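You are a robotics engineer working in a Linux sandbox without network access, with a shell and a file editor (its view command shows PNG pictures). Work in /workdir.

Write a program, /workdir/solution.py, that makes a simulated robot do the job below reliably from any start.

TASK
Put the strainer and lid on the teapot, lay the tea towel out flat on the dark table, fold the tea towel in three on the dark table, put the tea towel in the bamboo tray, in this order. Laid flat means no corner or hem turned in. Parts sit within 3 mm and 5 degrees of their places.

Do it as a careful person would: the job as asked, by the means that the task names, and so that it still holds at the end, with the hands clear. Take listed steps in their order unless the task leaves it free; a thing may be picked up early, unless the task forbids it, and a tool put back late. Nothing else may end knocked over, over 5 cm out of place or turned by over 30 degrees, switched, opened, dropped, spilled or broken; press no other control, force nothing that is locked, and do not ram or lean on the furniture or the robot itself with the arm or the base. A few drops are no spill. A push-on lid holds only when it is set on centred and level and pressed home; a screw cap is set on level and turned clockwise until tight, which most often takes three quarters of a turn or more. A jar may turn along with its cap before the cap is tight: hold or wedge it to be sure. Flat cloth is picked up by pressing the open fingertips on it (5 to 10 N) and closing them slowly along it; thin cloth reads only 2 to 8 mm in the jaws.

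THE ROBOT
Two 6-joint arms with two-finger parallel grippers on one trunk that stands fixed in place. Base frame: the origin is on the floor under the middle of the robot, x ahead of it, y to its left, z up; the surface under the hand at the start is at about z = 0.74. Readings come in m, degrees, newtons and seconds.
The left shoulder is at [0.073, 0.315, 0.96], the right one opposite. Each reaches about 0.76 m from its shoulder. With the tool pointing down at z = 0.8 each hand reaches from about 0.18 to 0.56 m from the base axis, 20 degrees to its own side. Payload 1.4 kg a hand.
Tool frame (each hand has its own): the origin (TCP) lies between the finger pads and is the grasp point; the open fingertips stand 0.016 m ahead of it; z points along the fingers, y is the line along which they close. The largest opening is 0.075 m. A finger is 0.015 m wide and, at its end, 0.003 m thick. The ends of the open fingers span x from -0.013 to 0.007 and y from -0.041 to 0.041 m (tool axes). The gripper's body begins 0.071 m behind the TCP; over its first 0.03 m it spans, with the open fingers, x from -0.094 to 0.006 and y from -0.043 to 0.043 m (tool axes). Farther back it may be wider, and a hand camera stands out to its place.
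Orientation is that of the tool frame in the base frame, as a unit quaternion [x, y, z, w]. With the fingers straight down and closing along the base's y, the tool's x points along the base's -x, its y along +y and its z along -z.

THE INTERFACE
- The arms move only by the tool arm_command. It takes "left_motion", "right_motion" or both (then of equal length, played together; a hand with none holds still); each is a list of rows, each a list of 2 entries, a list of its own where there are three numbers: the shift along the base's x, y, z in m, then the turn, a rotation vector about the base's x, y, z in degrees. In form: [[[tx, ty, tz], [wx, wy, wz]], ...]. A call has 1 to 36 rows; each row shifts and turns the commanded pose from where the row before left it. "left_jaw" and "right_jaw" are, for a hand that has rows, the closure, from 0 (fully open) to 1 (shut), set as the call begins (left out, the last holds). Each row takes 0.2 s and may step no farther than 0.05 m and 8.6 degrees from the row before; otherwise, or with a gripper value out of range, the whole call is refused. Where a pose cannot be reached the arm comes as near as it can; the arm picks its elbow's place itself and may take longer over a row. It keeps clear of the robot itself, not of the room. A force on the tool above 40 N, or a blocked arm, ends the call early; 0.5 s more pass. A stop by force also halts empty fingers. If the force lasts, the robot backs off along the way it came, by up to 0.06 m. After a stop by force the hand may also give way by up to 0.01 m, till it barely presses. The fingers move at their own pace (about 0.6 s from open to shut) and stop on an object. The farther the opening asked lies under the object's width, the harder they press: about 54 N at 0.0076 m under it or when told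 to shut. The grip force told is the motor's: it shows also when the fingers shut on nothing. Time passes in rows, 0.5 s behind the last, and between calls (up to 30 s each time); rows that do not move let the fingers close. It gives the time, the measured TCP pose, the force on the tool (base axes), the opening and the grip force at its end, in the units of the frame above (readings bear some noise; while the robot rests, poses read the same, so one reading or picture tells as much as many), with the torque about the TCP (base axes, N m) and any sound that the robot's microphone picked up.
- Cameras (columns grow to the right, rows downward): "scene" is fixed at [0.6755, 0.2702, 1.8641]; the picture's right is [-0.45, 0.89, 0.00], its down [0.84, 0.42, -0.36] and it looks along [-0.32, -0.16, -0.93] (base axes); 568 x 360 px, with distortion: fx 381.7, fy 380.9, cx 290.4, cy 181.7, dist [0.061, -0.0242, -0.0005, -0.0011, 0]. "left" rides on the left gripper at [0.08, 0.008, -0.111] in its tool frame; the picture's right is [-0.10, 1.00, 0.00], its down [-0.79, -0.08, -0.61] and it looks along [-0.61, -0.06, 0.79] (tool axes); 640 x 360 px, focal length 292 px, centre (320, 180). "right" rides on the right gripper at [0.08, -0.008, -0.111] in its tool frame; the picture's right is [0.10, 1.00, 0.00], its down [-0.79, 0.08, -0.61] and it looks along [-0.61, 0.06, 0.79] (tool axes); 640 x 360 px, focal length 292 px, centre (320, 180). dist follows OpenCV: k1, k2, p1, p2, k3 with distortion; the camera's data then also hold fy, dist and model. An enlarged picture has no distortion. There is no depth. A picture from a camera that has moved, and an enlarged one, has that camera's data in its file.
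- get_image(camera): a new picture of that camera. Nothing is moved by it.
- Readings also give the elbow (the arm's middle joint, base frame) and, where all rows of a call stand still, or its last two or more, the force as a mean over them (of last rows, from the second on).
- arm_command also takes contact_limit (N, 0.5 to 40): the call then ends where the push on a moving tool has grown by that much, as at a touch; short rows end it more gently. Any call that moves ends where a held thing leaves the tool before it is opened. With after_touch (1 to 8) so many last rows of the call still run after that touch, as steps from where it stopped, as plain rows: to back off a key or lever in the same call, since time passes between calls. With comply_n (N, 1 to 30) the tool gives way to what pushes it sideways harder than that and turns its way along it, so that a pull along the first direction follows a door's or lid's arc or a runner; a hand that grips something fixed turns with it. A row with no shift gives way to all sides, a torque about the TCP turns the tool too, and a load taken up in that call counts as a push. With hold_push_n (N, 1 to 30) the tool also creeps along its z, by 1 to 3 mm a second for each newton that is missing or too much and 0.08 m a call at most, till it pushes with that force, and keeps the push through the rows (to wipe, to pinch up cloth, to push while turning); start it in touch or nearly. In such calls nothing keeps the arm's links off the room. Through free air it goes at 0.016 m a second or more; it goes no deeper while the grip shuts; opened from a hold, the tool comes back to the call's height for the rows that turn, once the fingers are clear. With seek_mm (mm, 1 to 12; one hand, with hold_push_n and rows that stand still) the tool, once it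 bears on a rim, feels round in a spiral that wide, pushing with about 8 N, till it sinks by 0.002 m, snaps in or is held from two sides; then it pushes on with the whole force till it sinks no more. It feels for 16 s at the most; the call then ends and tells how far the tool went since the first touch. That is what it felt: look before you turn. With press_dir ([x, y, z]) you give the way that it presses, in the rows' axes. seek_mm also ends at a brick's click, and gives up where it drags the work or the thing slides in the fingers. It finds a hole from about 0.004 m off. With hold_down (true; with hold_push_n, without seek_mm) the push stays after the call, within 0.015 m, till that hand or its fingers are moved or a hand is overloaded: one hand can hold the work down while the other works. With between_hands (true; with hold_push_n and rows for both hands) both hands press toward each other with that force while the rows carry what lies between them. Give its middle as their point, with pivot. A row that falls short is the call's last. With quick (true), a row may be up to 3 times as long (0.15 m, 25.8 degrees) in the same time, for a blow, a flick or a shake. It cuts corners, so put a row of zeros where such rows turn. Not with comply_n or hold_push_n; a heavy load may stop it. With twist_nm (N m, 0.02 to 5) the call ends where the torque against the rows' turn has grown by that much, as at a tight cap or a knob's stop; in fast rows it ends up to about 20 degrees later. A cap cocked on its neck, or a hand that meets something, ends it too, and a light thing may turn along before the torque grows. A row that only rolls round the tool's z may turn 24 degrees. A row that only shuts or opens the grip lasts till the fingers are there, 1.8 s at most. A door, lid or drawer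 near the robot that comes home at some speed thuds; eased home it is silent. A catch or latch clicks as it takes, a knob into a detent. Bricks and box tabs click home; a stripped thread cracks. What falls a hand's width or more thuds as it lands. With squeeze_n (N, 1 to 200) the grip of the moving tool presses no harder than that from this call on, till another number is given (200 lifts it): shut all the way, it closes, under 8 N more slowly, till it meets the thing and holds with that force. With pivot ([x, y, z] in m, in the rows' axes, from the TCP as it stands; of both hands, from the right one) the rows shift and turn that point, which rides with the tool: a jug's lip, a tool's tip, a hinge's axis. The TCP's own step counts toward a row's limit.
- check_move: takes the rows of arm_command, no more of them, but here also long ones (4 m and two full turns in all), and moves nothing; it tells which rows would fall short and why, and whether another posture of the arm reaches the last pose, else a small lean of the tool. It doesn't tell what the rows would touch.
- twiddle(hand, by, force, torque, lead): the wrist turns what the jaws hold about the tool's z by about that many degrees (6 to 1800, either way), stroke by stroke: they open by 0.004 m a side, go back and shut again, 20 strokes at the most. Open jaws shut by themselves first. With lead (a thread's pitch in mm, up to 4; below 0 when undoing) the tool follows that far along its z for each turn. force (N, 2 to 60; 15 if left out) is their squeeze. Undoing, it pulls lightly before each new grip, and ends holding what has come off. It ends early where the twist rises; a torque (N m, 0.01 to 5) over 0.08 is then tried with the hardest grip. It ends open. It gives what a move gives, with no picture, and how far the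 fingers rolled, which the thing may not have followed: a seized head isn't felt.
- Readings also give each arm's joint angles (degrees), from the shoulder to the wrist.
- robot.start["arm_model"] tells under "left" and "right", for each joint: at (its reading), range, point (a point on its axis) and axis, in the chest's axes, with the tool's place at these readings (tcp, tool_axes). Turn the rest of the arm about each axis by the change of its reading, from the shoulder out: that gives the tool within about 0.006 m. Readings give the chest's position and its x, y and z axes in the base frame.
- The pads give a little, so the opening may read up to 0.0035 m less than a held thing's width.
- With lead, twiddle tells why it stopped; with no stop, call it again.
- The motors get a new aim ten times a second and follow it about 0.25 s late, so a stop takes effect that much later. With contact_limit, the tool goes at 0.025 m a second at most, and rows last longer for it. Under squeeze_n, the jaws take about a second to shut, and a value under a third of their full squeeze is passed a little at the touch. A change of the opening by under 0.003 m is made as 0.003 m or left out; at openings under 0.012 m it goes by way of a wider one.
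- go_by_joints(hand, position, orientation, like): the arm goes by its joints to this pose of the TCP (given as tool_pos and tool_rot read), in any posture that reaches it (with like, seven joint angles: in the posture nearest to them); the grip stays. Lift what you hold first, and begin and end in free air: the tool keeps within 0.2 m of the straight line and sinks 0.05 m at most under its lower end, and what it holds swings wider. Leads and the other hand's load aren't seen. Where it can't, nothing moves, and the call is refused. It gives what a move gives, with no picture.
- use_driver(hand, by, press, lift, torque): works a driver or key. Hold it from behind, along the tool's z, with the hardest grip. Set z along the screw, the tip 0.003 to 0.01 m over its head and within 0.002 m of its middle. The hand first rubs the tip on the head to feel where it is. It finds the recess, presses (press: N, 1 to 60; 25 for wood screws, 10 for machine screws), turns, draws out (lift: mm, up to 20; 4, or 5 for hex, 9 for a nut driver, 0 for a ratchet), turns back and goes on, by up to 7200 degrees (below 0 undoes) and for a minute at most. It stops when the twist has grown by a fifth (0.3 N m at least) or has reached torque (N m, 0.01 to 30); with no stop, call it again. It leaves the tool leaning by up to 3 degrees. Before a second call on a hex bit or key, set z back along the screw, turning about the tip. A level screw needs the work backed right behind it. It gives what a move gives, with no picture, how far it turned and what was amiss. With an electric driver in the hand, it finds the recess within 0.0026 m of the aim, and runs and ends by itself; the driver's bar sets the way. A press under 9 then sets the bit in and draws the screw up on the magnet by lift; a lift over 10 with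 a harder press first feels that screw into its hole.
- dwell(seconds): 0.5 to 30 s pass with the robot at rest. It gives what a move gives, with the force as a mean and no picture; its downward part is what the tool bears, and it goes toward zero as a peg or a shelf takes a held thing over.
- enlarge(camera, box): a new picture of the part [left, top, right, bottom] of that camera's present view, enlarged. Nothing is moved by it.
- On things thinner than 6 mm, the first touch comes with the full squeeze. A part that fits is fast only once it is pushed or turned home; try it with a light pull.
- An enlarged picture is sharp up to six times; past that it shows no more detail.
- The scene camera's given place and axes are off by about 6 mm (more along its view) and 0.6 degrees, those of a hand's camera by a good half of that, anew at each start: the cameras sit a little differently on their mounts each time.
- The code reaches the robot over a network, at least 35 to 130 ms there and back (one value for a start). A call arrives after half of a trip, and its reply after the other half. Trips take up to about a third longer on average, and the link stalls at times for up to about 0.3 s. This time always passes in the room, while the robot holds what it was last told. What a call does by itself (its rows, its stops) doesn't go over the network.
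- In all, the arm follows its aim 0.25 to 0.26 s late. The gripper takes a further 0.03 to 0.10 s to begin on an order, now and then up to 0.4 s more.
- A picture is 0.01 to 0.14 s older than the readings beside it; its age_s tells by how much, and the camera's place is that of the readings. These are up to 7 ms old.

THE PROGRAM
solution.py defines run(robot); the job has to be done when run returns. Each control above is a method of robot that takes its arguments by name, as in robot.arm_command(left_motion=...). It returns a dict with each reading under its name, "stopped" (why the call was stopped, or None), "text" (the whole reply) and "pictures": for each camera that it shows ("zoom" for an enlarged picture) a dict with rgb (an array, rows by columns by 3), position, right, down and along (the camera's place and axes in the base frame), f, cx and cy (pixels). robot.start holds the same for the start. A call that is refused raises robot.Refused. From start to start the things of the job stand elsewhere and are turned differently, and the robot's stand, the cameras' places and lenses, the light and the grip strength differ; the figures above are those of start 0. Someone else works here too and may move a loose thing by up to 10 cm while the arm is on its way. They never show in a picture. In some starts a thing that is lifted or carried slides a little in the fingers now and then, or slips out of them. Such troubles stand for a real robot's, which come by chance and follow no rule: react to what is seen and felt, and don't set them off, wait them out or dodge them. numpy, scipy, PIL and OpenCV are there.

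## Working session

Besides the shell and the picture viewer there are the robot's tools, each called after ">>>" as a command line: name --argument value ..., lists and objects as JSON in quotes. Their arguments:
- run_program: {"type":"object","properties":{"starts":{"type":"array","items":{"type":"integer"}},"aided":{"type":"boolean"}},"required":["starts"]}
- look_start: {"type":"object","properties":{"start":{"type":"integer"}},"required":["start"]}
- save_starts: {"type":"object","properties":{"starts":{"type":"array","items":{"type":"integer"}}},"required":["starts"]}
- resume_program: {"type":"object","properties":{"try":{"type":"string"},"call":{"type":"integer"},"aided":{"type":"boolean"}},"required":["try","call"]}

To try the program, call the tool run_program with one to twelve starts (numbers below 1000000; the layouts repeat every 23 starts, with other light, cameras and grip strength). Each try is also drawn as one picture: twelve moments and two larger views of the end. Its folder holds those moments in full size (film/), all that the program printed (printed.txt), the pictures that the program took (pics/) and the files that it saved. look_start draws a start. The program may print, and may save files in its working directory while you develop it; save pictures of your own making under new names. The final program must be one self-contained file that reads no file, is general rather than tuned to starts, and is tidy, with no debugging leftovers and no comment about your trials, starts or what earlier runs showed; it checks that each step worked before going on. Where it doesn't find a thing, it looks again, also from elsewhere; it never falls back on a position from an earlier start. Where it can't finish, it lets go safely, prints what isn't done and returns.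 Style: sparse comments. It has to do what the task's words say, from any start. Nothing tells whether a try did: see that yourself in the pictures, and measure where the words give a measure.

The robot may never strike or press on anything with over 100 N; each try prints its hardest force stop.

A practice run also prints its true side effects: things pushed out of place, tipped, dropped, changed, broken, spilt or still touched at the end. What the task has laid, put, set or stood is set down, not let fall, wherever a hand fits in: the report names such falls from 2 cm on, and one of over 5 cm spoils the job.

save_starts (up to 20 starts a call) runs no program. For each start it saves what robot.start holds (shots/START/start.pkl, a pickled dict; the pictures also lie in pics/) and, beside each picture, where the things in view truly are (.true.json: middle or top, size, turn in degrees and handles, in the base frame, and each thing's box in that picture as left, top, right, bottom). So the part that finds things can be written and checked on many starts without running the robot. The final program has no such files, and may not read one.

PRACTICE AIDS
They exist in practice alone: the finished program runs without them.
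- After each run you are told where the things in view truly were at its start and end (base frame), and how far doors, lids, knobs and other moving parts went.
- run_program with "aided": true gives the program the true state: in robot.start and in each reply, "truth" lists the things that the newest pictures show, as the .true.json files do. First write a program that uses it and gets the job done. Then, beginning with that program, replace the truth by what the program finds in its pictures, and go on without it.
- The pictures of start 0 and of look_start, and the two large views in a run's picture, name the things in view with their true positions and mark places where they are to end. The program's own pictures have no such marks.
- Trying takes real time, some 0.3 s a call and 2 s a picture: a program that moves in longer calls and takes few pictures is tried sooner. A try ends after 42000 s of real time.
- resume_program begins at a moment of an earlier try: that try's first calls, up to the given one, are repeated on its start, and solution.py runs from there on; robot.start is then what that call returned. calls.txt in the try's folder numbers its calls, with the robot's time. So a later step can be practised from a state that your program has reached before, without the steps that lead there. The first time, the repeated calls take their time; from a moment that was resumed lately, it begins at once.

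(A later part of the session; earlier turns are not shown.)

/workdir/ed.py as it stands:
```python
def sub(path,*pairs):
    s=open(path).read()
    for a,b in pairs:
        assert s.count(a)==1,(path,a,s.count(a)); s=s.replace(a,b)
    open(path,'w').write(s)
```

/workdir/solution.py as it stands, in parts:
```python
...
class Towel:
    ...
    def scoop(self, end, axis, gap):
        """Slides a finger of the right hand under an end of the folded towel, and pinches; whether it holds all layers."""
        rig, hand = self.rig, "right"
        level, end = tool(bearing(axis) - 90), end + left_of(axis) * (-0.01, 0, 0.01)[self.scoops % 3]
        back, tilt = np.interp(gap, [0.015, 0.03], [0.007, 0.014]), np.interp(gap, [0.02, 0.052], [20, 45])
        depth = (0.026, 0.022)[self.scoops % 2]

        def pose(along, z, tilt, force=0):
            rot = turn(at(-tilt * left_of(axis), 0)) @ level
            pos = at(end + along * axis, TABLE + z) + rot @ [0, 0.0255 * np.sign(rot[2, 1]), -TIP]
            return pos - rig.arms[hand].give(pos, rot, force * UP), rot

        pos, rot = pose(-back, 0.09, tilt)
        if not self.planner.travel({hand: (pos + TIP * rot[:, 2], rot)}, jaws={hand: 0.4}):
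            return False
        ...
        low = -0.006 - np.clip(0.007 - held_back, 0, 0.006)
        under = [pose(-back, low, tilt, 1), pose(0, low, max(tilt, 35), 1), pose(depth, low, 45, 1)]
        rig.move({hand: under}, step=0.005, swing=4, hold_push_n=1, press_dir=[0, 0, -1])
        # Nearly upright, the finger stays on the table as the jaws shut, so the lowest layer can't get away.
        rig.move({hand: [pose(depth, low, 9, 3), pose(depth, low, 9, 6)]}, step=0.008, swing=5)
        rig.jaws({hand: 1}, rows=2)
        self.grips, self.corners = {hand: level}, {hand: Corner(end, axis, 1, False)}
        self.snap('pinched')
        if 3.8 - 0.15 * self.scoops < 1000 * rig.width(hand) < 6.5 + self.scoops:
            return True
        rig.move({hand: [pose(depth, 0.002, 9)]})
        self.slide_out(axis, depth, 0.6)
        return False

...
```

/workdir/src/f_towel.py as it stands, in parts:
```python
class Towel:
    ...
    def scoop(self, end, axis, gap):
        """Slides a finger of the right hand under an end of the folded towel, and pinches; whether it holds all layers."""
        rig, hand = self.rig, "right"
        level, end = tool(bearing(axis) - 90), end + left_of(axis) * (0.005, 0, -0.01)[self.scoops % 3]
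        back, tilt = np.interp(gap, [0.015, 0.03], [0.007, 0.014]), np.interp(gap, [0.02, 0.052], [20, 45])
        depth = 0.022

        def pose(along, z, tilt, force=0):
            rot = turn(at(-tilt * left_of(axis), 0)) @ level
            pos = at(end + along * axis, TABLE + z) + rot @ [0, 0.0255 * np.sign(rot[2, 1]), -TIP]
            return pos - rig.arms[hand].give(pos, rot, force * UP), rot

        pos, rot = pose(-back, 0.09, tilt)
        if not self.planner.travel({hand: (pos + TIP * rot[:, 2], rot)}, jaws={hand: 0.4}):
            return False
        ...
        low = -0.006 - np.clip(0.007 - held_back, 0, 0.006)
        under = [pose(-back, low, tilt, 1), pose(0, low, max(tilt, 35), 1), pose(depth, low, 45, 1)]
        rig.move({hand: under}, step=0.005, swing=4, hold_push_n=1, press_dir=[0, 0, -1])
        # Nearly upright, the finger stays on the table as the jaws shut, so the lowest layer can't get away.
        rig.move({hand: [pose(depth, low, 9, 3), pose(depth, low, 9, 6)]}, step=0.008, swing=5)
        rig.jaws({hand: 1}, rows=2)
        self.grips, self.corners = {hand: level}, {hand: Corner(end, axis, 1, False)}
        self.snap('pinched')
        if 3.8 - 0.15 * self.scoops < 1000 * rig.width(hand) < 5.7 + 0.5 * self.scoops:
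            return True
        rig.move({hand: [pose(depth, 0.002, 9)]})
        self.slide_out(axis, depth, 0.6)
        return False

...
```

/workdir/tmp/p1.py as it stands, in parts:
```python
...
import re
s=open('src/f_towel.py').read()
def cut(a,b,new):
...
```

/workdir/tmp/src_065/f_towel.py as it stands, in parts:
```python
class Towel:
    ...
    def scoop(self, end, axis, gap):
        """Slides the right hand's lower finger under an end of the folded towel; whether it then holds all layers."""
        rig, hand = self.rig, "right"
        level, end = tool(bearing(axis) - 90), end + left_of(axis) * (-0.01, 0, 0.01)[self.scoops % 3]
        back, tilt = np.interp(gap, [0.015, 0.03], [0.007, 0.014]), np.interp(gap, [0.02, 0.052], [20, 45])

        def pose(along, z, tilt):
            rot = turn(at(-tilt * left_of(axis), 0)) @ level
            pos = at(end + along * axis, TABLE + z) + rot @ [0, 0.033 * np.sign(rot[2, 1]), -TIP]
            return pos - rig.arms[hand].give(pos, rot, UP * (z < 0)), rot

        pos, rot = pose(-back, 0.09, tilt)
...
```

View /workdir/tmp/m.png

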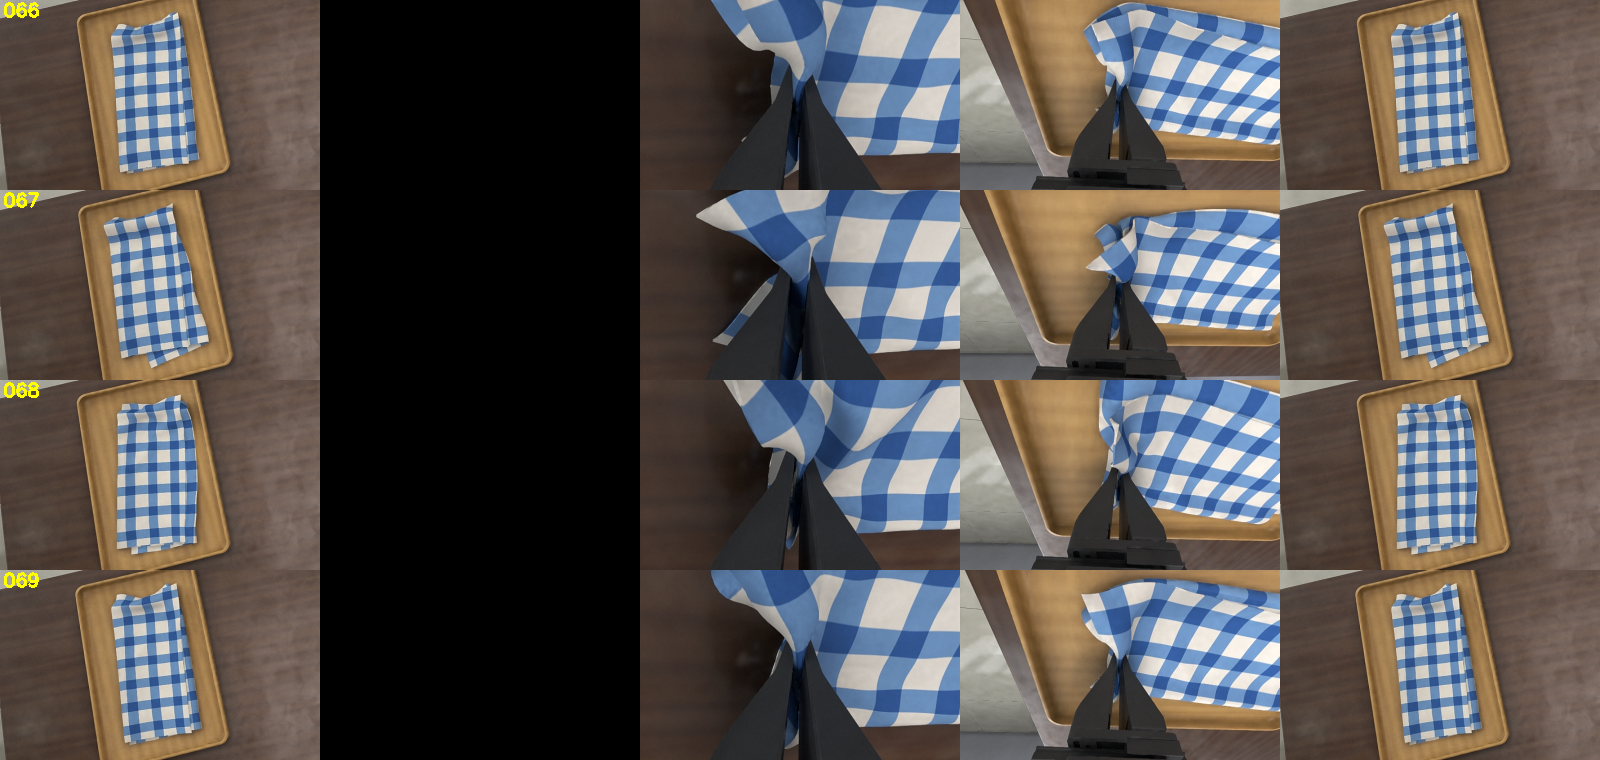

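```bash
cd /workdir; python3 - <<'EOF'
from ed import sub
sub('src/f_towel.py',("""        depth = (0.026, 0.022)[self.scoops % 2]
""","""        depth = 0.022
"""),("(-0.01, 0, 0.01)[self.scoops % 3]","(0.005, 0, -0.01)[self.scoops % 3]"),("< 6.5 + self.scoops:","< 5.7 + 0.5 * self.scoops:"))
EOF
cat src/a_base.py src/d_room.py
```

```text
"""Closes the teapot, then spreads, folds and stows the tea towel."""
import collections
import contextlib
import copy
import functools
import itertools

import cv2
import numpy as np
from scipy import linalg, ndimage, optimize
from scipy.spatial.transform import Rotation, Slerp

HANDS = ("left", "right")
OTHER = {"left": "right", "right": "left"}
SIDE = {"left": 1, "right": -1}
UP = np.array([0.0, 0.0, 1.0])
TIP = 0.016
TABLE = 0.74


class Failure(Exception):
    """A step can't be finished."""


class Mishap(Exception):
    """A move went wrong; the step can be tried again."""


def unit(v):
    v = np.asarray(v, float)
    return v / (np.linalg.norm(v, axis=-1, keepdims=True) + 1e-12)


def norm(v):
    return np.linalg.norm(v, axis=-1)


def dot(a, b):
    return (a * b).sum(-1)


def left_of(v):
    return np.stack([-v[..., 1], v[..., 0]], -1)


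def at(xy, z):
    return np.array([xy[0], xy[1], z], float)


def on_cloth(points):
    return np.c_[points, np.full(len(points), TABLE + 0.003)]


def heading(deg):
    return np.stack([np.cos(np.radians(deg)), np.sin(np.radians(deg))], -1)


def bearing(v):
    return float(np.degrees(np.arctan2(v[1], v[0])))


def over(value, limit, scale):
    """A cost that is zero up to the limit and one a scale beyond it."""
    return (np.maximum(0, (value - limit) / scale)) ** 2


def wrap(deg):
    return (deg + 180.0) % 360.0 - 180.0


def turn(rotvec_deg):
    return Rotation.from_rotvec(rotvec_deg, degrees=True).as_matrix()


def turn_of(matrix):
    return Rotation.from_matrix(matrix).as_rotvec(degrees=True)


def tool(yaw=0.0, lean=0.0, roll=0.0):
    """Fingers down, leaning toward the heading yaw, closing across it."""
    return turn([0, 0, yaw]) @ turn([0, 180 - lean, 0]) @ turn([roll, 0, 0])


def tilted(tilt, yaw):
    return at(np.sin(np.radians(tilt)) * heading(yaw), np.cos(np.radians(tilt)))


class View:
    """A picture and the pinhole camera that took it."""

    def __init__(self, pic):
        self.rgb = np.ascontiguousarray(pic["rgb"], np.uint8)
        self.pos = np.array(pic["position"], float)
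        u, _, vt = np.linalg.svd(np.column_stack([pic["right"], pic["down"], pic["along"]]))
        self.rot = u @ vt
        self.f = np.array([pic["f"], pic.get("fy", pic["f"])], float)
        self.c = np.array([pic["cx"], pic["cy"]], float) - 0.5
        if "dist" in pic:
            k = np.array([[self.f[0], 0, self.c[0]], [0, self.f[1], self.c[1]], [0, 0, 1]])
            self.rgb = cv2.undistort(self.rgb, k, np.array(pic["dist"], float))

    def pixel(self, p):
        q = (np.asarray(p, float) - self.pos) @ self.rot
        return q[..., :2] / np.maximum(q[..., 2:], 1e-3) * self.f + self.c

    def shows(self, p, margin):
        px = self.pixel(p)
        return ((px > margin) & (px < np.array(self.rgb.shape[1::-1]) - 1 - margin)).all(-1)

    def ray(self, px):
        q = (np.asarray(px, float) - self.c) / self.f
        return np.concatenate([q, np.ones_like(q[..., :1])], -1) @ self.rot.T

    def point(self, px, z):
        d = self.ray(px)
        return self.pos + d * ((z - self.pos[2]) / np.minimum(d[..., 2], -1e-3))[..., None]

    def sample(self, image, points):
        px = self.pixel(points).astype(np.float32)
        return cv2.remap(image, px[..., 0], px[..., 1], cv2.INTER_LINEAR)

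    def moved(self, error, pivot):
        """The same picture from a camera turned (degrees) about pivot and shifted (mm)."""
        view = copy.copy(self)
        r = turn(error[:3])
        view.rot, view.pos = r @ self.rot, pivot + r @ (self.pos - pivot) + error[3:] / 1000
        return view


class Grid:
    """A level raster on the table; rows run along x, columns along y."""

    def __init__(self, low, high, cell):
        self.low, self.cell = np.array(low, float), cell
        self.shape = tuple(np.round((np.array(high) - self.low) / cell).astype(int))

    def points(self, z=TABLE):
        xy = self.place(np.indices(self.shape).transpose(1, 2, 0))
        return np.dstack([xy, np.full(self.shape, z)])

    def place(self, index):
        return self.low + np.asarray(index) * self.cell

    def index(self, p):
        return (np.asarray(p)[..., :2] - self.low) / self.cell

    def read(self, image, p):
        u = self.index(p)
        return ndimage.map_coordinates(image, [u[..., 0].ravel(), u[..., 1].ravel()], order=1).reshape(u.shape[:-1])


class Arm:
    """Closed-form kinematics, with the dimensions taken from the robot's arm model."""

    STIFFNESS = np.array([80, 80, 80, 20, 20, 20])

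    def __init__(self, model, chest):
        p = np.array(model["point"]) + chest
        axis = np.array(model["axis"])
        axes = np.array(model["tool_axes"]).T
        self.base = p[0, :2]
        self.side = np.sign(axis[0, 2])
        self.shoulder = np.array([norm(p[1, :2] - p[0, :2]), p[1, 2]])
        self.upper, self.fore = norm(p[3] - p[1]), norm(p[4] - p[3])
        centre = p[5] + axis[5] * ((p[6] - p[5]) @ axis[5])
        self.link = norm(centre - p[4])
        self.wrist = axes.T @ (centre - np.array(model["tcp"]) - chest)
        bend = np.degrees(np.arccos(unit(p[3] - p[1]) @ unit(p[4] - p[3])))
        self.kink = model["at"][3] - bend
        self.range = np.array(model["range"])[[0, 1, 3, 4, 5, 6]]
        self.range[2, 0] = -180

    def solve(self, pos, rot):
        """For one pose or many: joint angles, the joints' axes and places, and the reach to spare."""
        x, y, z = np.moveaxis(rot, -1, 0)
        w = pos + rot @ self.wrist
        out = unit((w - at(self.base, 0)) * [1, 1, 0])
        across = np.cross(UP, out)
        pitch = np.arctan2(dot(z, out), z[..., 2]) % (2 * np.pi)

        def pitched(angle):
            return np.sin(angle)[..., None] * out + np.cos(angle)[..., None] * UP

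        shoulder = at(self.base, self.shoulder[1]) + out * self.shoulder[0]
        d = w - self.link * pitched(pitch) - shoulder
        c = np.clip((dot(d, d) - self.upper ** 2 - self.fore ** 2) / (2 * self.upper * self.fore), -1, 1)
        bend = np.arccos(c)
        lift = np.arctan2(dot(d, out), d[..., 2]) - np.arctan2(self.fore * np.sin(bend), self.upper + self.fore * c)
        hinge = pitched(pitch - np.pi / 2)
        q = np.degrees(np.stack([self.side * np.arctan2(out[..., 1], out[..., 0]), lift, bend, pitch - lift - bend,
                                 np.arccos(np.clip(-dot(z, across), -1, 1)),
                                 np.arctan2(dot(y, hinge), -dot(x, hinge))], -1))
        q[..., 2:4] += [self.kink, -self.kink]
        axes = np.stack([0 * z + UP, across, across, across, hinge, z], -2)
        foot = 0 * w + at(self.base, 0)
        places = np.stack([foot, shoulder, shoulder + self.upper * pitched(lift), shoulder + d, w, w], -2)
        return q, axes, places, self.upper + self.fore - norm(d)

    def margin(self, pos, rot):
        """Joint angles, and the room to the nearest joint limit, full stretch or the trunk; 2 mm count as a degree."""
        q, axes, places, slack = self.solve(pos, rot)
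        heel = places[..., 4, :] - 0.08 * axes[..., 4, :] + 0.03 * rot[..., 2]
        front = np.min([pos[..., 0] + 0.05, places[..., 4, 0], heel[..., 0] + 0.08], 0)
        slack = np.minimum(slack, 0.018 + front - np.interp(pos[..., 2], [0.8, 0.88], [0.282, 0.2]))
        return q, np.minimum(np.minimum(q - self.range[:, 0], self.range[:, 1] - q).min(-1), slack * 500)

    def give(self, pos, rot, force):
        """How far the soft joints let the fingertips yield to a force on them."""
        _, axes, places, _ = self.solve(pos, rot)
        lever = np.cross(axes, pos + TIP * rot[:, 2] - places)
        return lever.T @ (lever @ force / self.STIFFNESS)


class Room:
    """What stands on the table, as the scene camera shows it."""

    RIM = TABLE + 0.022
    POT_TOP = TABLE + 0.076

    def __init__(self):
        self.near = self.far = self.ends = None
        self.tray = self.pot = None
        self.pot_axis = np.array([1.0, 0.0])
        self.loose, self.parts, self.suspects, self.pot_top = {"strainer", "lid"}, {}, {}, self.POT_TOP
        self.cloth = np.zeros((0, 2))

    def survey(self, view):
        """Finds the table, the tray and the tea things; returns their names."""
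        grid = Grid([0.0, -1.0], [1.1, 1.0], 0.002)
        colours = Colours(view.rgb)

        def flat(image, z):
            return view.sample(image.astype(np.float32), grid.points(z))

        def parts(mask, z, least):
            return blobs(flat(mask, z) > 0.5, least / grid.cell ** 2)

        core = (flat(colours.wood, TABLE) > 0.99) & (abs(grid.points()[..., :2] - [0.53, 0]) < [0.2, 0.45]).all(-1)
        warm, leafy = (np.median(flat(image, TABLE)[core]) for image in (colours.warm, colours.leafy))
        wooden = morph(morph(colours.wood & (colours.leafy < leafy + 0.035) | colours.bamboo, cv2.MORPH_OPEN, 2), cv2.MORPH_CLOSE, 3)
        for top in parts(wooden, TABLE, 0.15)[:self.near is None]:
            near, far, ys = (grid.low[k] + grid.cell * np.nonzero(top.sum(1 - k) > share * top.sum(1 - k).max())[0]
                             for k, share in ((0, 0.55), (0, 0.25), (1, 0.4)))
            self.near, self.far, self.ends = near[0], np.clip(far[-1], near[0] + 0.575, near[0] + 0.6), ys[[0, -1]]
        if self.near is None:
            return []
        seen = {}
        for tray in parts(morph(colours.bamboo, cv2.MORPH_CLOSE, 2), self.RIM - 0.006, 0.07)[:1]:
            middle, size, angle = cv2.minAreaRect(grid.place(np.argwhere(tray)).astype(np.float32))
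            axis = heading(angle if size[0] > size[1] else angle + 90)
            seen["tray"], self.tray = middle, (np.array(middle), axis * np.sign(axis[0]), np.array([max(size), min(size)]) / 2)
        green = morph(colours.leafy > leafy + 0.11, cv2.MORPH_CLOSE, 1) & (colours.warm < warm - 0.12) & (colours.light > 3.2)
        self.suspects = {"strainer": [], "lid": []}
        for name, z, radii in (("pot", 0.045, (0.042, 0.065)), ("lid", 0.015, (0.016, 0.036))):
            widest = radii[0]
            for blob in parts(green, TABLE + z, 0.001):
                blob = ndimage.binary_fill_holes(morph(blob, cv2.MORPH_CLOSE, 4))
                depth = cv2.distanceTransform(blob.astype(np.uint8), cv2.DIST_L2, 5) * grid.cell
                if name == "lid" and self.pot is not None:
                    depth = depth * (norm(grid.points()[..., :2] - self.pot) > 0.07)
                middle = grid.place(np.argwhere(depth >= 0.85 * depth.max()).mean(0))
                if widest < depth.max() < radii[1] and self.on_table(middle) > -0.01:
                    seen[name], widest = middle, depth.max()
                    if name == "pot":
                        spread = grid.place(np.argwhere(blob)) - middle
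                        self.pot, self.pot_axis = middle, np.linalg.eigh(spread.T @ spread)[1][:, 1]
                    else:
                        self.suspects[name].insert(0, middle)
        grey = flat((colours.warm < warm - 0.15) & ~morph(green, cv2.MORPH_OPEN, 1), TABLE + 0.06)
        cloth = flat(morph(colours.blue, cv2.MORPH_OPEN, 1), TABLE + 0.06)
        self.cloth = grid.place(np.argwhere(flat(morph(colours.blue, cv2.MORPH_OPEN, 1), TABLE + 0.01) > 0.5))
        light = flat(np.log(view.rgb.mean(2) + 1), TABLE + 0.06)
        r = norm(np.indices((61, 61)).T - 30) * grid.cell

        def mean(image, low, high):
            ring = np.float32((r > low) & (r < high))
            return cv2.filter2D(image, -1, ring / ring.sum())

        flange = np.clip(mean(light, 0.023, 0.028) - mean(light, 0.014, 0.02), 0, 0.3) / 0.3
        score = mean(grey, 0.01, 0.028) * (0.85 + 0.3 * flange) - 0.3 * mean(grey, 0.033, 0.044) - mean(grey, 0.044, 0.06)
        score = (score - 3 * mean(cloth, 0, 0.028)) * (self.on_table(grid.points()) > -0.01)
        while score.max() > 0.25 and len(self.suspects["strainer"]) < 4:
            place = grid.place(np.unravel_index(score.argmax(), score.shape))
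            score[norm(grid.points()[..., :2] - place) < 0.05] = 0
            self.suspects["strainer"].append(place)
            seen.setdefault("strainer", place)
        self.parts = {name: at(seen[name], TABLE + top) for name, top in (("strainer", 0.06), ("lid", 0.035))
                      if name in seen and name in self.loose}
        return list(seen)

    def lift(self, name):
        self.loose.discard(name)
        self.parts.pop(name, None)

    def on_table(self, p):
        """Level distance inward from the table's nearest edge."""
        return np.min([p[..., 0] - self.near, self.far - p[..., 0], p[..., 1] - self.ends[0], self.ends[1] - p[..., 1]], 0)

    def off_tray(self, p):
        """Level distance from the tray's rim, below zero inside it."""
        middle, axis, half = self.tray
        d = abs((p[..., :2] - middle) @ np.array([axis, left_of(axis)]).T) - half
        return norm(np.maximum(d, 0)) + np.minimum(d.max(-1), 0)

    def solids(self):
        """Upright cylinders (middle, radius, top) round the tea things."""
        pot = [(self.pot, 0.053, self.POT_TOP + 0.005), (self.pot, 0.032, self.pot_top)]
        pot += [(self.pot + s * self.pot_axis * 0.072, 0.025, self.POT_TOP) for s in (1, -1)]
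        return pot + [(p[:2], 0.033, p[2]) for p in self.parts.values()]

    def off_things(self, p):
        return np.min([norm(p[..., :2] - middle) - radius for middle, radius, _ in self.solids()], 0)

    def free(self, p):
        """Level distance from anything on the table, and from its edge."""
        return min(self.on_table(p), self.off_things(p), self.off_tray(p), norm(self.cloth - p[:2]).min(initial=1) - 0.015)

    def clearance(self, p):
        """Distance of points from the table, the wall behind it, the robot's stand and the things."""
        x, y, z = np.moveaxis(p, -1, 0)
        columns = [(norm(p[..., :2] - middle) - radius, top) for middle, radius, top in self.solids()]
        columns += [(abs(self.off_tray(p) + 0.003) - 0.003, self.RIM), (np.maximum(x - 0.13, abs(y) - 0.4), 0.92)]
        gaps = [np.hypot(np.maximum(d, 0), np.maximum(z - top, 0)) + np.minimum(np.maximum(d, z - top), 0)
                for d, top in columns]
        return np.min(gaps + [z - TABLE, self.far - x], 0)


class Planner:
    """Chooses how a hand is turned along a path of its fingertips."""

    BODY = np.array([[x, y, -0.082, 0.012] for x in (-0.085, -0.044, -0.003) for y in (-0.04, 0.04)]
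                    + [[-0.02, y, -0.035, 0.012] for y in (-0.025, 0.025)]
                    + [[0.085, 0, -0.115, 0.025], [0.035, 0, -0.13, 0.015]]
                    + [[-0.044, 0, z, 0.04] for z in (-0.125, -0.175)])
    TRANSIT = 0.93

    def __init__(self, rig, room):
        self.rig, self.room = rig, room
        self.angles = np.array([(yaw, lean) for yaw in range(-180, 180, 5) for lean in (-36, -24, -12, 0, 10, 20, 30, 38)])
        self.level = np.array([tool(yaw, lean) for yaw, lean in self.angles])
        tilts = [turn(tilt * at(heading(side - 90), 0)) for tilt in range(10, 130, 10)
                 for side in (0, 12, -12, 25, -25, 50, -50, 90, -90, 135, -135, 180) if tilt < 100 or abs(side) < 30]
        spins = [turn([0, 0, s * spin]) for spin in (0, 15, 30, 45, 65, 90, 120, 150) for s in (1, -1)][1:]
        self.changes = np.array([tilt @ spin for tilt in [np.eye(3)] + tilts for spin in spins])

    def strain(self, hand, tip, rots, other=None):
        """Joint angles, and a cost that is over one where limits, things or the other hand are in the way."""
        arm = self.rig.arms[hand]
        pos = tip - TIP * rots[..., 2]
        error = self.rig.drift[hand].predict(tip, tool(bearing(tip[:2] - arm.base), 20))[0]
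        q, margin = arm.margin(pos - error[3:] / 1000, turn(-error[:3]) @ rots)
        body = pos[..., None, :] + self.BODY[:, :3] @ np.swapaxes(rots, -1, -2)
        gap = (self.room.clearance(body) - self.BODY[:, 3]).min(-1)
        cost = over(-margin, -9, 7) + over(-gap, -0.018, 0.012) + over(-gap, -0.009, 0.002)
        if other is not None:
            side = (body - (tip + other) / 2) @ unit((tip - other) * [1, 1, 0]) - self.BODY[:, 3]
            apart = self.off_arm(OTHER[hand], other, body) - self.BODY[:, 3]
            cost = cost + over(-side.min(-1), -0.02, 0.012) + over(-side[..., -1], -0.08, 0.012) + over(-apart.min(-1), -0.11, 0.015)
        return q, cost

    def off_arm(self, hand, tip, p):
        """Level distance of points from an arm that reaches to a tip."""
        base = self.rig.arms[hand].base
        line, p = tip[..., :2] - base, p[..., :2] - base
        return norm(p - np.clip(dot(p, line) / dot(line, line), 0, 1)[..., None] * line)

    def grips(self, spots):
        """Turns for pinches at (place, closing direction, closure), clear of things and of each other; and their cost."""
        rots, total = {}, 0
        for hand, (spot, closing, _) in spots.items():
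            other = at(spots[OTHER[hand]][0], TABLE) if len(spots) == 2 else None
            askew = abs(wrap(2 * (self.angles[:, 0] + 90 - bearing(closing)))) / 2
            (q, low), (_, high) = (self.strain(hand, at(spot, z), self.level, other) for z in (TABLE, TABLE + 0.06))
            fingers = at(spot, 0) + self.level @ [0, 1, 0] * np.linspace(-0.022, 0.022, 5)[:, None, None]
            rim = over(-abs(self.room.off_tray(fingers) + 0.003).min(0), -0.021, 0.003)
            things = over(-self.room.off_things(fingers).min(0), -0.02, 0.004)
            roll = (q[:, 5] / 200) ** 2 + over(abs(q[:, 5]), 90, 12)
            cost = (askew / 30) ** 2 + (self.angles[:, 1] / 45) ** 2 + roll + 2 * (low + high) + rim + things
            rots[hand], total = self.level[cost.argmin()], total + cost.min()
        return rots, total

    def choices(self, hand, tip, wish, other, exact=False):
        """Turns of a hand at a tip, with their joint angles and a cost that grows away from the wished turn."""
        outward = turn([0, 0, bearing(tip[:2] - self.rig.arms[hand].base)])
        rots = wish[None] if exact else outward @ self.changes @ outward.T @ wish
        q, cost = self.strain(hand, tip, rots, other)
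        return rots, q, 4 * cost + 0.5 * (3 - np.einsum("nij,ij->n", rots, wish))

    def route(self, hand, tips, wishes, others, exact):
        """Poses through the tips that work the wrist little and keep near the wished turns."""
        best, joints, back = np.zeros(1), self.rig.arms[hand].solve(*self.rig.reading(hand))[0][None], []
        for k, (tip, wish, other) in enumerate(zip(tips, wishes, others)):
            rots, q, cost = self.choices(hand, tip, wish, other, exact and k == len(tips) - 1)
            keep = np.argsort(cost)[:500]
            total = best[:, None] + (((joints[:, None] - q[keep]) / 45) ** 2).sum(-1) + cost[keep]
            best, joints = total.min(0), q[keep]
            back.append((rots[keep], total.argmin(0)))
        path, k = [], best.argmin()
        for tip, (rots, previous) in zip(tips[::-1], back[::-1]):
            path.append((tip - TIP * rots[k][:, 2], rots[k]))
            k = previous[k]
        return path[::-1]

    def paths(self, tips, ends, exact=False):
        """Poses that take the fingertips through their points while the hands turn toward the given ends."""
        tips = {h: np.r_[[self.rig.tip(h)], points] for h, points in tips.items()}
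        legs = np.max([norm(np.diff(points, axis=0)) for points in tips.values()], 0)
        knots = np.concatenate([k + np.arange(1, n + 1) / n for k, n in enumerate(np.ceil(legs / 0.09 + 1e-6))])
        share = np.interp(knots, range(len(legs) + 1), np.r_[0, np.cumsum(legs + 1e-6)])
        tips = {h: np.stack([np.interp(knots, range(len(points)), c) for c in points.T], 1) for h, points in tips.items()}
        paths = {}
        for h, points in tips.items():
            start = self.rig.rot(h)
            change = turn_of(ends[h] @ start.T)
            wishes = [turn(change * s) @ start for s in share / share[-1]]
            paths[h] = self.route(h, points, wishes, tips.get(OTHER[h], [None] * len(points)), exact)
        return paths

    def follow(self, tips, ends, exact=False, **options):
        return self.rig.move(self.paths(tips, ends, exact), **options)

    def travel(self, goals, **options):
        """Brings hands over the things on the table to poses given as (fingertips, turn); False if one doesn't get there."""
        tips = {}
        for h, (tip, _) in goals.items():
            here = self.rig.tip(h)
            far = norm(tip[:2] - here[:2]) > 0.03
            tips[h] = [at(p, max(p[2], self.TRANSIT)) if far else p for p in (here, tip)] + [tip]
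        self.follow(tips, {h: rot for h, (_, rot) in goals.items()}, exact=True, **options)
        self.rig.settle(goals)
        return all(norm(self.rig.tip(h) - tip) < 0.035 for h, (tip, _) in goals.items())

    def park(self, hands=HANDS, way=0):
        """Takes hands out of the scene camera's way, to one of several places."""
        goals = {h: self.rig.polar(h, *Rig.ASIDE[way % 3], 0.97) for h in hands}
        goals = {h: goal for h, goal in goals.items() if norm(goal[0] - self.rig.tip(h)) > 0.04}
        if goals:
            self.travel(goals)
```

```bash
cd /workdir; cat src/f_teapot.py
```

```text
# The heights: of a part's first edge over the table and over its seat's, of that over the pot's, and of the fingertips over the part's.
Part = collections.namedtuple("Part", "name shape top seat standing seated base grip depth width fallen rests")


class Teapot:
    """Puts the strainer and the lid on the teapot with the left hand."""

    PARTS = (Part("strainer", STRAINER, FLANGE, POT, 0.06, 0.01, 0, -0.008, 0.05, 0.057, FALLEN_STRAINER, (84.5, 180)),
             Part("lid", LID, LID, FLANGE, 0.0115, 0.004, 0.01, 0.0105, 0.0075, 0.017, FALLEN_LID, (134,)))
    HAND = "left"
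    SQUARE = np.array([[1, 1, 0], [1, -1, 0], [-1, 1, 0], [-1, -1, 0]])

    def __init__(self, rig, room, planner):
        self.rig, self.room, self.planner = rig, room, planner
        self.held, self.inside, self.placed = None, None, set()

    def survey(self, attempt=0):
        self.planner.park(way=attempt)
        self.room.survey(self.rig.look("scene"))

    def look(self, middle, pot=None, size=0.042):
        points = [middle + size * self.SQUARE] + ([] if pot is None else [pot - 0.03 * UP + 0.048 * self.SQUARE])
        return self.rig.close_up(self.HAND, np.concatenate(points))

    def home(self, part):
        return at(self.room.pot, self.room.POT_TOP + part.base + part.seated)

    def locate(self, part, attempt):
        """Looks for a part on the table and on the pot, however it lies."""
        room, fits = self.room, []
        room.loose.add(part.name)
        self.survey(attempt)
        spots = room.suspects[part.name]
        for spot in spots + [room.pot] * all(norm(p - room.pot) > 0.04 for p in spots):
            seen = at(spot, TABLE + part.standing)
            view = self.rig.close_up("scene", seen + 0.07 * self.SQUARE)
            if norm(spot - room.pot) < 0.04:
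                axes = [tilted(tilt, yaw) for tilt in range(12, 61, 12) for yaw in range(0, 360, 20)]
                level = [(self.home(part), UP)] + [(self.home(part) + at(0.02 * heading(a), part.depth), UP) for a in range(0, 360, 60)]
                askew = [(self.home(part) + (part.depth - 0.005) * axis, axis) for axis in axes]
                found = sorted((fit for guesses in (level, askew) for fit in part.fallen.poses(view, guesses, 0.02, 0.003)),
                               key=lambda fit: -fit.share - 0.05 * (fit.axis[2] > 0.99))
            else:
                axes = [tilted(tilt, yaw) for tilt in part.rests for yaw in range(0, 360 if tilt < 180 else 1, 12)]
                guesses = [(UP, part.standing)] + [(axis, part.fallen.lowest(axis)) for axis in axes]
                guesses = [(view.point(view.pixel(seen), TABLE + z - part.depth / 2 * axis[2]) + part.depth / 2 * axis, axis)
                           for axis, z in guesses]
                found = part.fallen.poses(view, guesses, 0.02)
            green = Colours(view.rgb).green
            fits += [fit for fit in found if room.on_table(fit.middle - part.depth / 2 * fit.axis) > 0
                     and (green[part.fallen.cover(view, fit)].mean() > 0.4) == (part.name == "lid")][:1]
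            if fits and fits[-1].share > 0.38:
                break
        if not any(fit.share > 0.25 for fit in fits):
            raise Mishap
        return max(fits, key=lambda fit: fit.share)

    def grip_pose(self, part, middle, rot):
        """The tool's place with the fingertips' lowest corner at the part's grip height."""
        return middle + (part.grip + 0.007 * abs(rot[2, 0])) * UP + 0.004 * rot[:, 2] * [1, 1, 0] - TIP * rot[:, 2]

    def costs(self, tip, rise, rots):
        (q, low), (_, high) = (self.planner.strain(self.HAND, tip + z * UP, rots) for z in (0, rise))
        return low + high + (q[..., 5] / 200) ** 2

    def turns(self, part, here, there, leans=(0, 10, 20, 30, 38)):
        """The hand's turns for taking a part and for setting it down, at one lean; and their cost."""
        rots = np.array([[tool(yaw, lean) for yaw in range(-180, 180, 5)] for lean in leans])
        first, last = self.costs(here + part.grip * UP, 0.05, rots), self.costs(there + part.grip * UP, part.depth + 0.02, rots)
        total = first.min(1) + last.min(1) + (np.array(leans) / 60) ** 2
        k = total.argmin()
        return rots[k, first[k].argmin()], rots[k, last[k].argmin()], total[k]

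    def nudge(self, pos, rot):
        """Moves the command by what the hand lacks of a pose."""
        here, turned = self.rig.pose(self.HAND)
        n = int(max(norm(pos - here) / 0.02, norm(turn_of(rot @ turned.T)) / 5)) + 1
        return self.rig.send({self.HAND: [((pos - here) / n, turn_of(rot @ turned.T) / n)] * n})

    def holds(self, width):
        return abs(self.rig.width(self.HAND) - width) < 0.005 and self.HAND not in self.rig.slipped

    def let_go(self):
        self.held = None
        self.rig.jaws({self.HAND: max(0, 1 - (self.rig.width(self.HAND) + 0.025) / 0.075)}, rows=2)
        self.rig.settle([self.HAND])
        self.rig.shift({self.HAND: 0.04 * UP})

    def hover(self, pos, rot):
        if not self.planner.travel({self.HAND: (pos + TIP * rot[:, 2] + 0.045 * UP, rot)}, jaws={self.HAND: 0}):
            raise Mishap
        self.rig.sight(self.HAND)

    def grip(self, part, fit, width):
        self.rig.jaws({self.HAND: 1}, rows=3, squeeze_n=30)
        if not self.holds(width):
            self.let_go()
            raise Mishap
        self.rig.settle([self.HAND])
        self.room.lift(part.name)
        self.held = part
        self.note(fit)

    def note(self, fit):
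        """Keeps the place and the axis of the held part in the tool's frame."""
        pos, rot = self.rig.pose(self.HAND)
        self.inside = fit._replace(middle=(fit.middle - pos) @ rot, axis=fit.axis @ rot)

    def take(self, part, fit, rot):
        """Grips a nearly upright part that was seen near a pose."""
        shape = part.top if 0 < fit.middle[2] - Room.POT_TOP < part.depth else part.shape
        self.hover(self.grip_pose(part, fit.middle, rot), rot)
        for reach in (0.016, 0.006, 0.004, 0.004):
            fit = shape.find(self.look(fit.middle), fit.middle, fit.axis, reach, 2 if shape is part.shape else 6, least=0.5)
            if not fit:
                self.rig.shift({self.HAND: 0.04 * UP})
                raise Mishap
            if norm(self.grip_pose(part, fit.middle, rot) - self.rig.pos(self.HAND)) < 0.0018:
                break
            self.nudge(self.grip_pose(part, fit.middle, rot), rot)
        self.grip(part, fit, part.width)

    def align(self, part, shapes, seat, height, slack):
        """Brings the held part level to a height over a seat, by sight; returns both middles, or None."""
        rig, hand = self.rig, self.HAND
        for k in range(10):
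            if not self.holds(part.width):
                raise Mishap
            pos, rot = rig.pose(hand)
            _, middle, axis = self.inside
            view = self.look(pos + rot @ middle, seat)
            pos, rot = rig.pose(hand)
            tries = (shapes[0].find(view, pos + rot @ middle, rot @ turn([0, tilt, 0]) @ axis, play=4, least=least)
                     for least in (0.6, 0.45) for tilt in (0, 7, -7, 15, -15))
            held = next(filter(None, tries), None)
            found = held and shapes[1].find(view, seat, reach=0.006 if k else 0.014, hidden=shapes[0].cover(view, held))
            if not found or rig.reading(hand)[0][2] - rig.aim[hand][0][2] > 0.02:
                return None
            self.note(held)
            seat, level = found.middle, np.degrees(np.cross(held.axis, UP))
            miss = seat + height * UP - held.middle
            if norm(miss[:2]) < slack + 0.00012 * k and abs(miss[2]) < 0.003 and norm(level) < 1.5:
                return held.middle, seat
            if self.nudge(seat + height * UP + turn(level) @ (pos - held.middle), turn(level) @ rot) and norm(level) > 8:
                raise Mishap
        return None

    def lower(self, pos, rot):
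        """Lowers the hand to a pose, feeling round in a small circle if it stops short; False if it doesn't get there."""
        ring = np.array([at(r * heading(45 * k), 0) for k, r in enumerate([0] + [0.005] * 9 + [0])])
        for attempt in range(3):
            stopped = self.nudge(pos, rot) if attempt < 2 else self.rig.send({self.HAND: [(by, 0 * UP) for by in np.diff(ring, axis=0)]})
            if stopped or (short := self.rig.pos(self.HAND)[2] - pos[2]) > 0.014:
                return False
            if short < 0.005:
                return True
        return False

    def insert(self, part, middle, seat):
        """Lowers an aligned part into its seat and centres it on the pot; returns the middle of the pot's mouth, or None."""
        pos, rot = self.rig.pose(self.HAND)
        home = pos + seat + part.seated * UP - middle
        stops = [part.depth - 0.012, 0.01] if part.seat is POT else [0.002]
        if not all(self.lower(home + height * UP, rot) for height in stops):
            return None
        centred = self.align(part, (part.top, BELLY), seat - part.base * UP, part.base + part.seated + 0.0015, 0.0007)
        return centred and centred[1:]

    def set_down(self, spot, rot):
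        """Carries the held part to a place on the table and lets go."""
        rig, hand = self.rig, self.HAND
        tip = spot + rot @ (TIP * UP - self.inside.middle)
        rig.shift({hand: 0.05 * UP})
        self.planner.travel({hand: (tip + 0.025 * UP, rot)})
        rig.move({hand: [(tip - TIP * rot[:, 2] - 0.004 * UP, rot)]}, step=0.008)
        self.let_go()

    def free_spots(self, part, middle):
        """Free places near a part, each with the cost of bringing it home from there."""
        self.room.lift(part.name)
        spots = [at(middle[:2] + r * heading(a), TABLE + part.standing) for r in (0.06, 0.11, 0.17) for a in range(0, 360, 45)]
        return [(self.turns(part, p, self.home(part))[2] + norm(p - middle), p) for p in spots if self.room.free(p) > 0.045]

    def put_down(self):
        """Sets a part that is still held down on a free place."""
        part, self.held = self.held, None
        if part and self.rig.width(self.HAND) > 0.005 and self.HAND not in self.rig.slipped:
            tip = self.rig.tip(self.HAND)
            spot = min(self.free_spots(part, tip), key=lambda spot: spot[0], default=(0, at(tip, TABLE + part.standing)))[1]
            rot = self.turns(part, spot, self.home(part))[0]
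            self.set_down(spot, turn(np.degrees(np.cross(rot @ self.inside.axis, UP))) @ rot)

    def move_aside(self, part, fit, cost):
        """Moves a part to a free place from which it is easier to bring home, if there is one."""
        plans = [(self.turns(part, fit.middle, p, (-30, -20, -10, 0, 20)), onward, p) for onward, p in self.free_spots(part, fit.middle)]
        plans = [(turns[2] + onward, turns, p) for turns, onward, p in plans if turns[2] + onward < cost - 1]
        if not plans:
            return None
        _, (first, last, _), spot = min(plans, key=lambda plan: plan[0])
        self.take(part, fit, first)
        self.set_down(spot, last)
        return fit._replace(middle=spot)

    def swing(self, part, fit, spots):
        """For a fallen part: the tool's place and turn for a grip on its rim, a place for it, and the turn that rights it."""
        leans, yaws = np.arange(-45, 56, 5), np.arange(-180, 180, 10)
        lasts = np.array([[tool(yaw, lean) for yaw in yaws] for lean in leans])
        tilt = min(np.degrees(np.arccos(fit.axis[2])), 84)
        rim = fit.middle - part.seated / 2 * fit.axis
        rim[2] = max(rim[2], TABLE + 0.016)
        height = part.standing - 0.01 if fit.axis[2] > -0.3 else 0.024
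        ends = np.array([onward + self.costs(at(p, TABLE + height), 0.03, lasts) for onward, p in spots])
        # Where no good swing is to be had, the part is only moved to lie across the arm, at an easy distance.
        outs = np.array([p[:2] for _, p in spots]) - self.rig.arms[self.HAND].base
        awkward = 4 * (unit(outs) @ heading(yaws).T) ** 2 + over(abs(outs[:, :1] - 0.33), 0.03, 0.06)
        plans, upright = [], (leans / 60) ** 2
        for sign in (1, -1):
            firsts = np.array([tool(bearing(sign * fit.axis), lean) for lean in leans])
            swung = sign * (leans - leans[:, None])[:, None, :, None]
            total = ((self.costs(rim - 0.005 * UP, 0.05, firsts) + upright)[:, None, None, None] + ends + upright[:, None]
                     + np.minimum(((tilt - swung) / 10) ** 2, 6 + (swung / 5) ** 2 + awkward[:, None]))
            i, k, j, yaw = np.unravel_index(total.argmin(), total.shape)
            plans.append((total.min(), rim + firsts[i] @ [0.003, 0, 0.007 - TIP], firsts[i], spots[k][1], lasts[j, yaw]))
        cost, *plan = min(plans, key=lambda plan: plan[0])
        if cost > 60:
            raise Mishap
        return plan

    def set_upright(self, part, fit):
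        """Takes a fallen part by its rim, swings it toward upright and sets it down."""
        spots = sorted(self.free_spots(part, fit.middle), key=lambda spot: spot[0])[:12]
        if not spots:
            raise Mishap
        for reach in (0.016, 0.005):
            self.hover(*self.swing(part, fit, spots)[:2])
            view = self.look(fit.middle - part.depth / 2 * fit.axis, size=0.05)
            tilts = np.array(list(itertools.product((-9, 0, 9), repeat=2))) @ Round.frame(fit.axis)
            fit = part.fallen.poses(view, [(fit.middle, turn(tilt) @ fit.axis) for tilt in tilts], reach, 0.005)[0]
            if fit.share < 0.3:
                raise Mishap
        pos, first, spot, last = self.swing(part, fit, spots)
        self.rig.move({self.HAND: [(pos + 0.045 * UP, first), (pos, first)]}, step=0.015)
        self.nudge(pos, first)
        self.grip(part, fit, 0.057)
        axis = last @ self.inside.axis
        self.set_down(at(spot, TABLE + max(part.fallen.lowest(axis), part.standing * axis[2])), last)

    def check(self, part, mouth):
        """How a part lies on the pot, and how far from its place; no pose if it isn't there."""
        home = mouth + (part.base + part.seated) * UP
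        view = self.look(home, mouth)
        top = part.top.find(view, home, play=4)
        pot = top and BELLY.find(view, mouth, hidden=part.top.cover(view, top))
        if not pot:
            return top, np.inf
        self.room.pot = pot.middle[:2]
        miss = top.middle - pot.middle - (home - mouth)
        return top, max(norm(miss[:2]), abs(miss[2]), 0.04 * norm(top.axis[:2]))

    def put_on(self, part, fit):
        """Takes a part to the teapot; returns how it lies then, if that is known, and how far from its place."""
        rig, hand, room = self.rig, self.HAND, self.room
        first, last, cost = self.turns(part, fit.middle, self.home(part))
        if cost > 2 and fit.middle[2] < room.POT_TOP and (aside := self.move_aside(part, fit, cost)):
            return aside, np.inf
        self.take(part, fit, first)
        height = part.seated + part.depth + 0.01
        for attempt in range(3):
            seat = at(room.pot, room.POT_TOP + part.base)
            tip = seat + height * UP + last @ (TIP * UP - self.inside.middle)
            way = [at(rig.tip(hand), tip[2] + 0.012), tip + 0.012 * UP, tip + 0.002 * UP]
            self.planner.follow({hand: way}, {hand: last}, exact=True, step=0.035)
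            if not self.holds(part.width):
                raise Mishap
            rig.settle([hand])
            rig.sight(hand)
            aligned = self.align(part, (part.shape, part.seat), seat, height, 0.001)
            mouth = aligned and self.insert(part, *aligned)
            if mouth:
                self.let_go()
                return self.check(part, *mouth)
            rig.move({hand: [(at(rig.pos(hand), tip[2] + 0.02), last)]}, step=0.02)
            if not aligned:
                self.survey(attempt)
                last = turn([0, 0, bearing(room.pot - rig.arms[hand].base) - bearing(seat[:2] - rig.arms[hand].base)]) @ last
        raise Mishap

    def place(self, part):
        """Works until a part sits in its place."""
        room, seated, looks = self.room, 0, itertools.count()
        fit = Fit(1, at(room.parts[part.name], TABLE + part.standing), UP) if part.name in room.parts else None
        for attempt in range(12):
            try:
                fit = fit or self.locate(part, next(looks) // 2)
                if fit.axis[2] < 0.97:
                    fit = self.set_upright(part, fit)
                    continue
                fit, miss = self.put_on(part, fit)
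            except Mishap:
                self.put_down()
                fit, miss = None, np.inf
            if miss < 0.0018 + 0.0004 * min(seated, 2):
                room.pot_top = self.home(part)[2] + 0.024 * (part.shape is LID)
                self.placed.add(part.name)
                return
            seated += miss < np.inf
        raise Failure(f"the {part.name} could not be seated")

    def close(self):
        """Puts on whichever parts are not on yet, and lifts the limit on the grip."""
        self.planner.park([OTHER[self.HAND]])
        for part in self.PARTS:
            if part.name not in self.placed:
                self.place(part)
        self.rig.jaws({self.HAND: 0}, squeeze_n=200)

    def still_closed(self):
        lid = self.PARTS[-1]
        for attempt in range(3):
            with contextlib.suppress(Mishap):
                fit = self.locate(lid, attempt)
                if norm(fit.middle[:2] - self.room.pot) < 0.015 and fit.axis[2] > 0.97:
                    return True
        self.placed.discard(lid.name)
        return False
```

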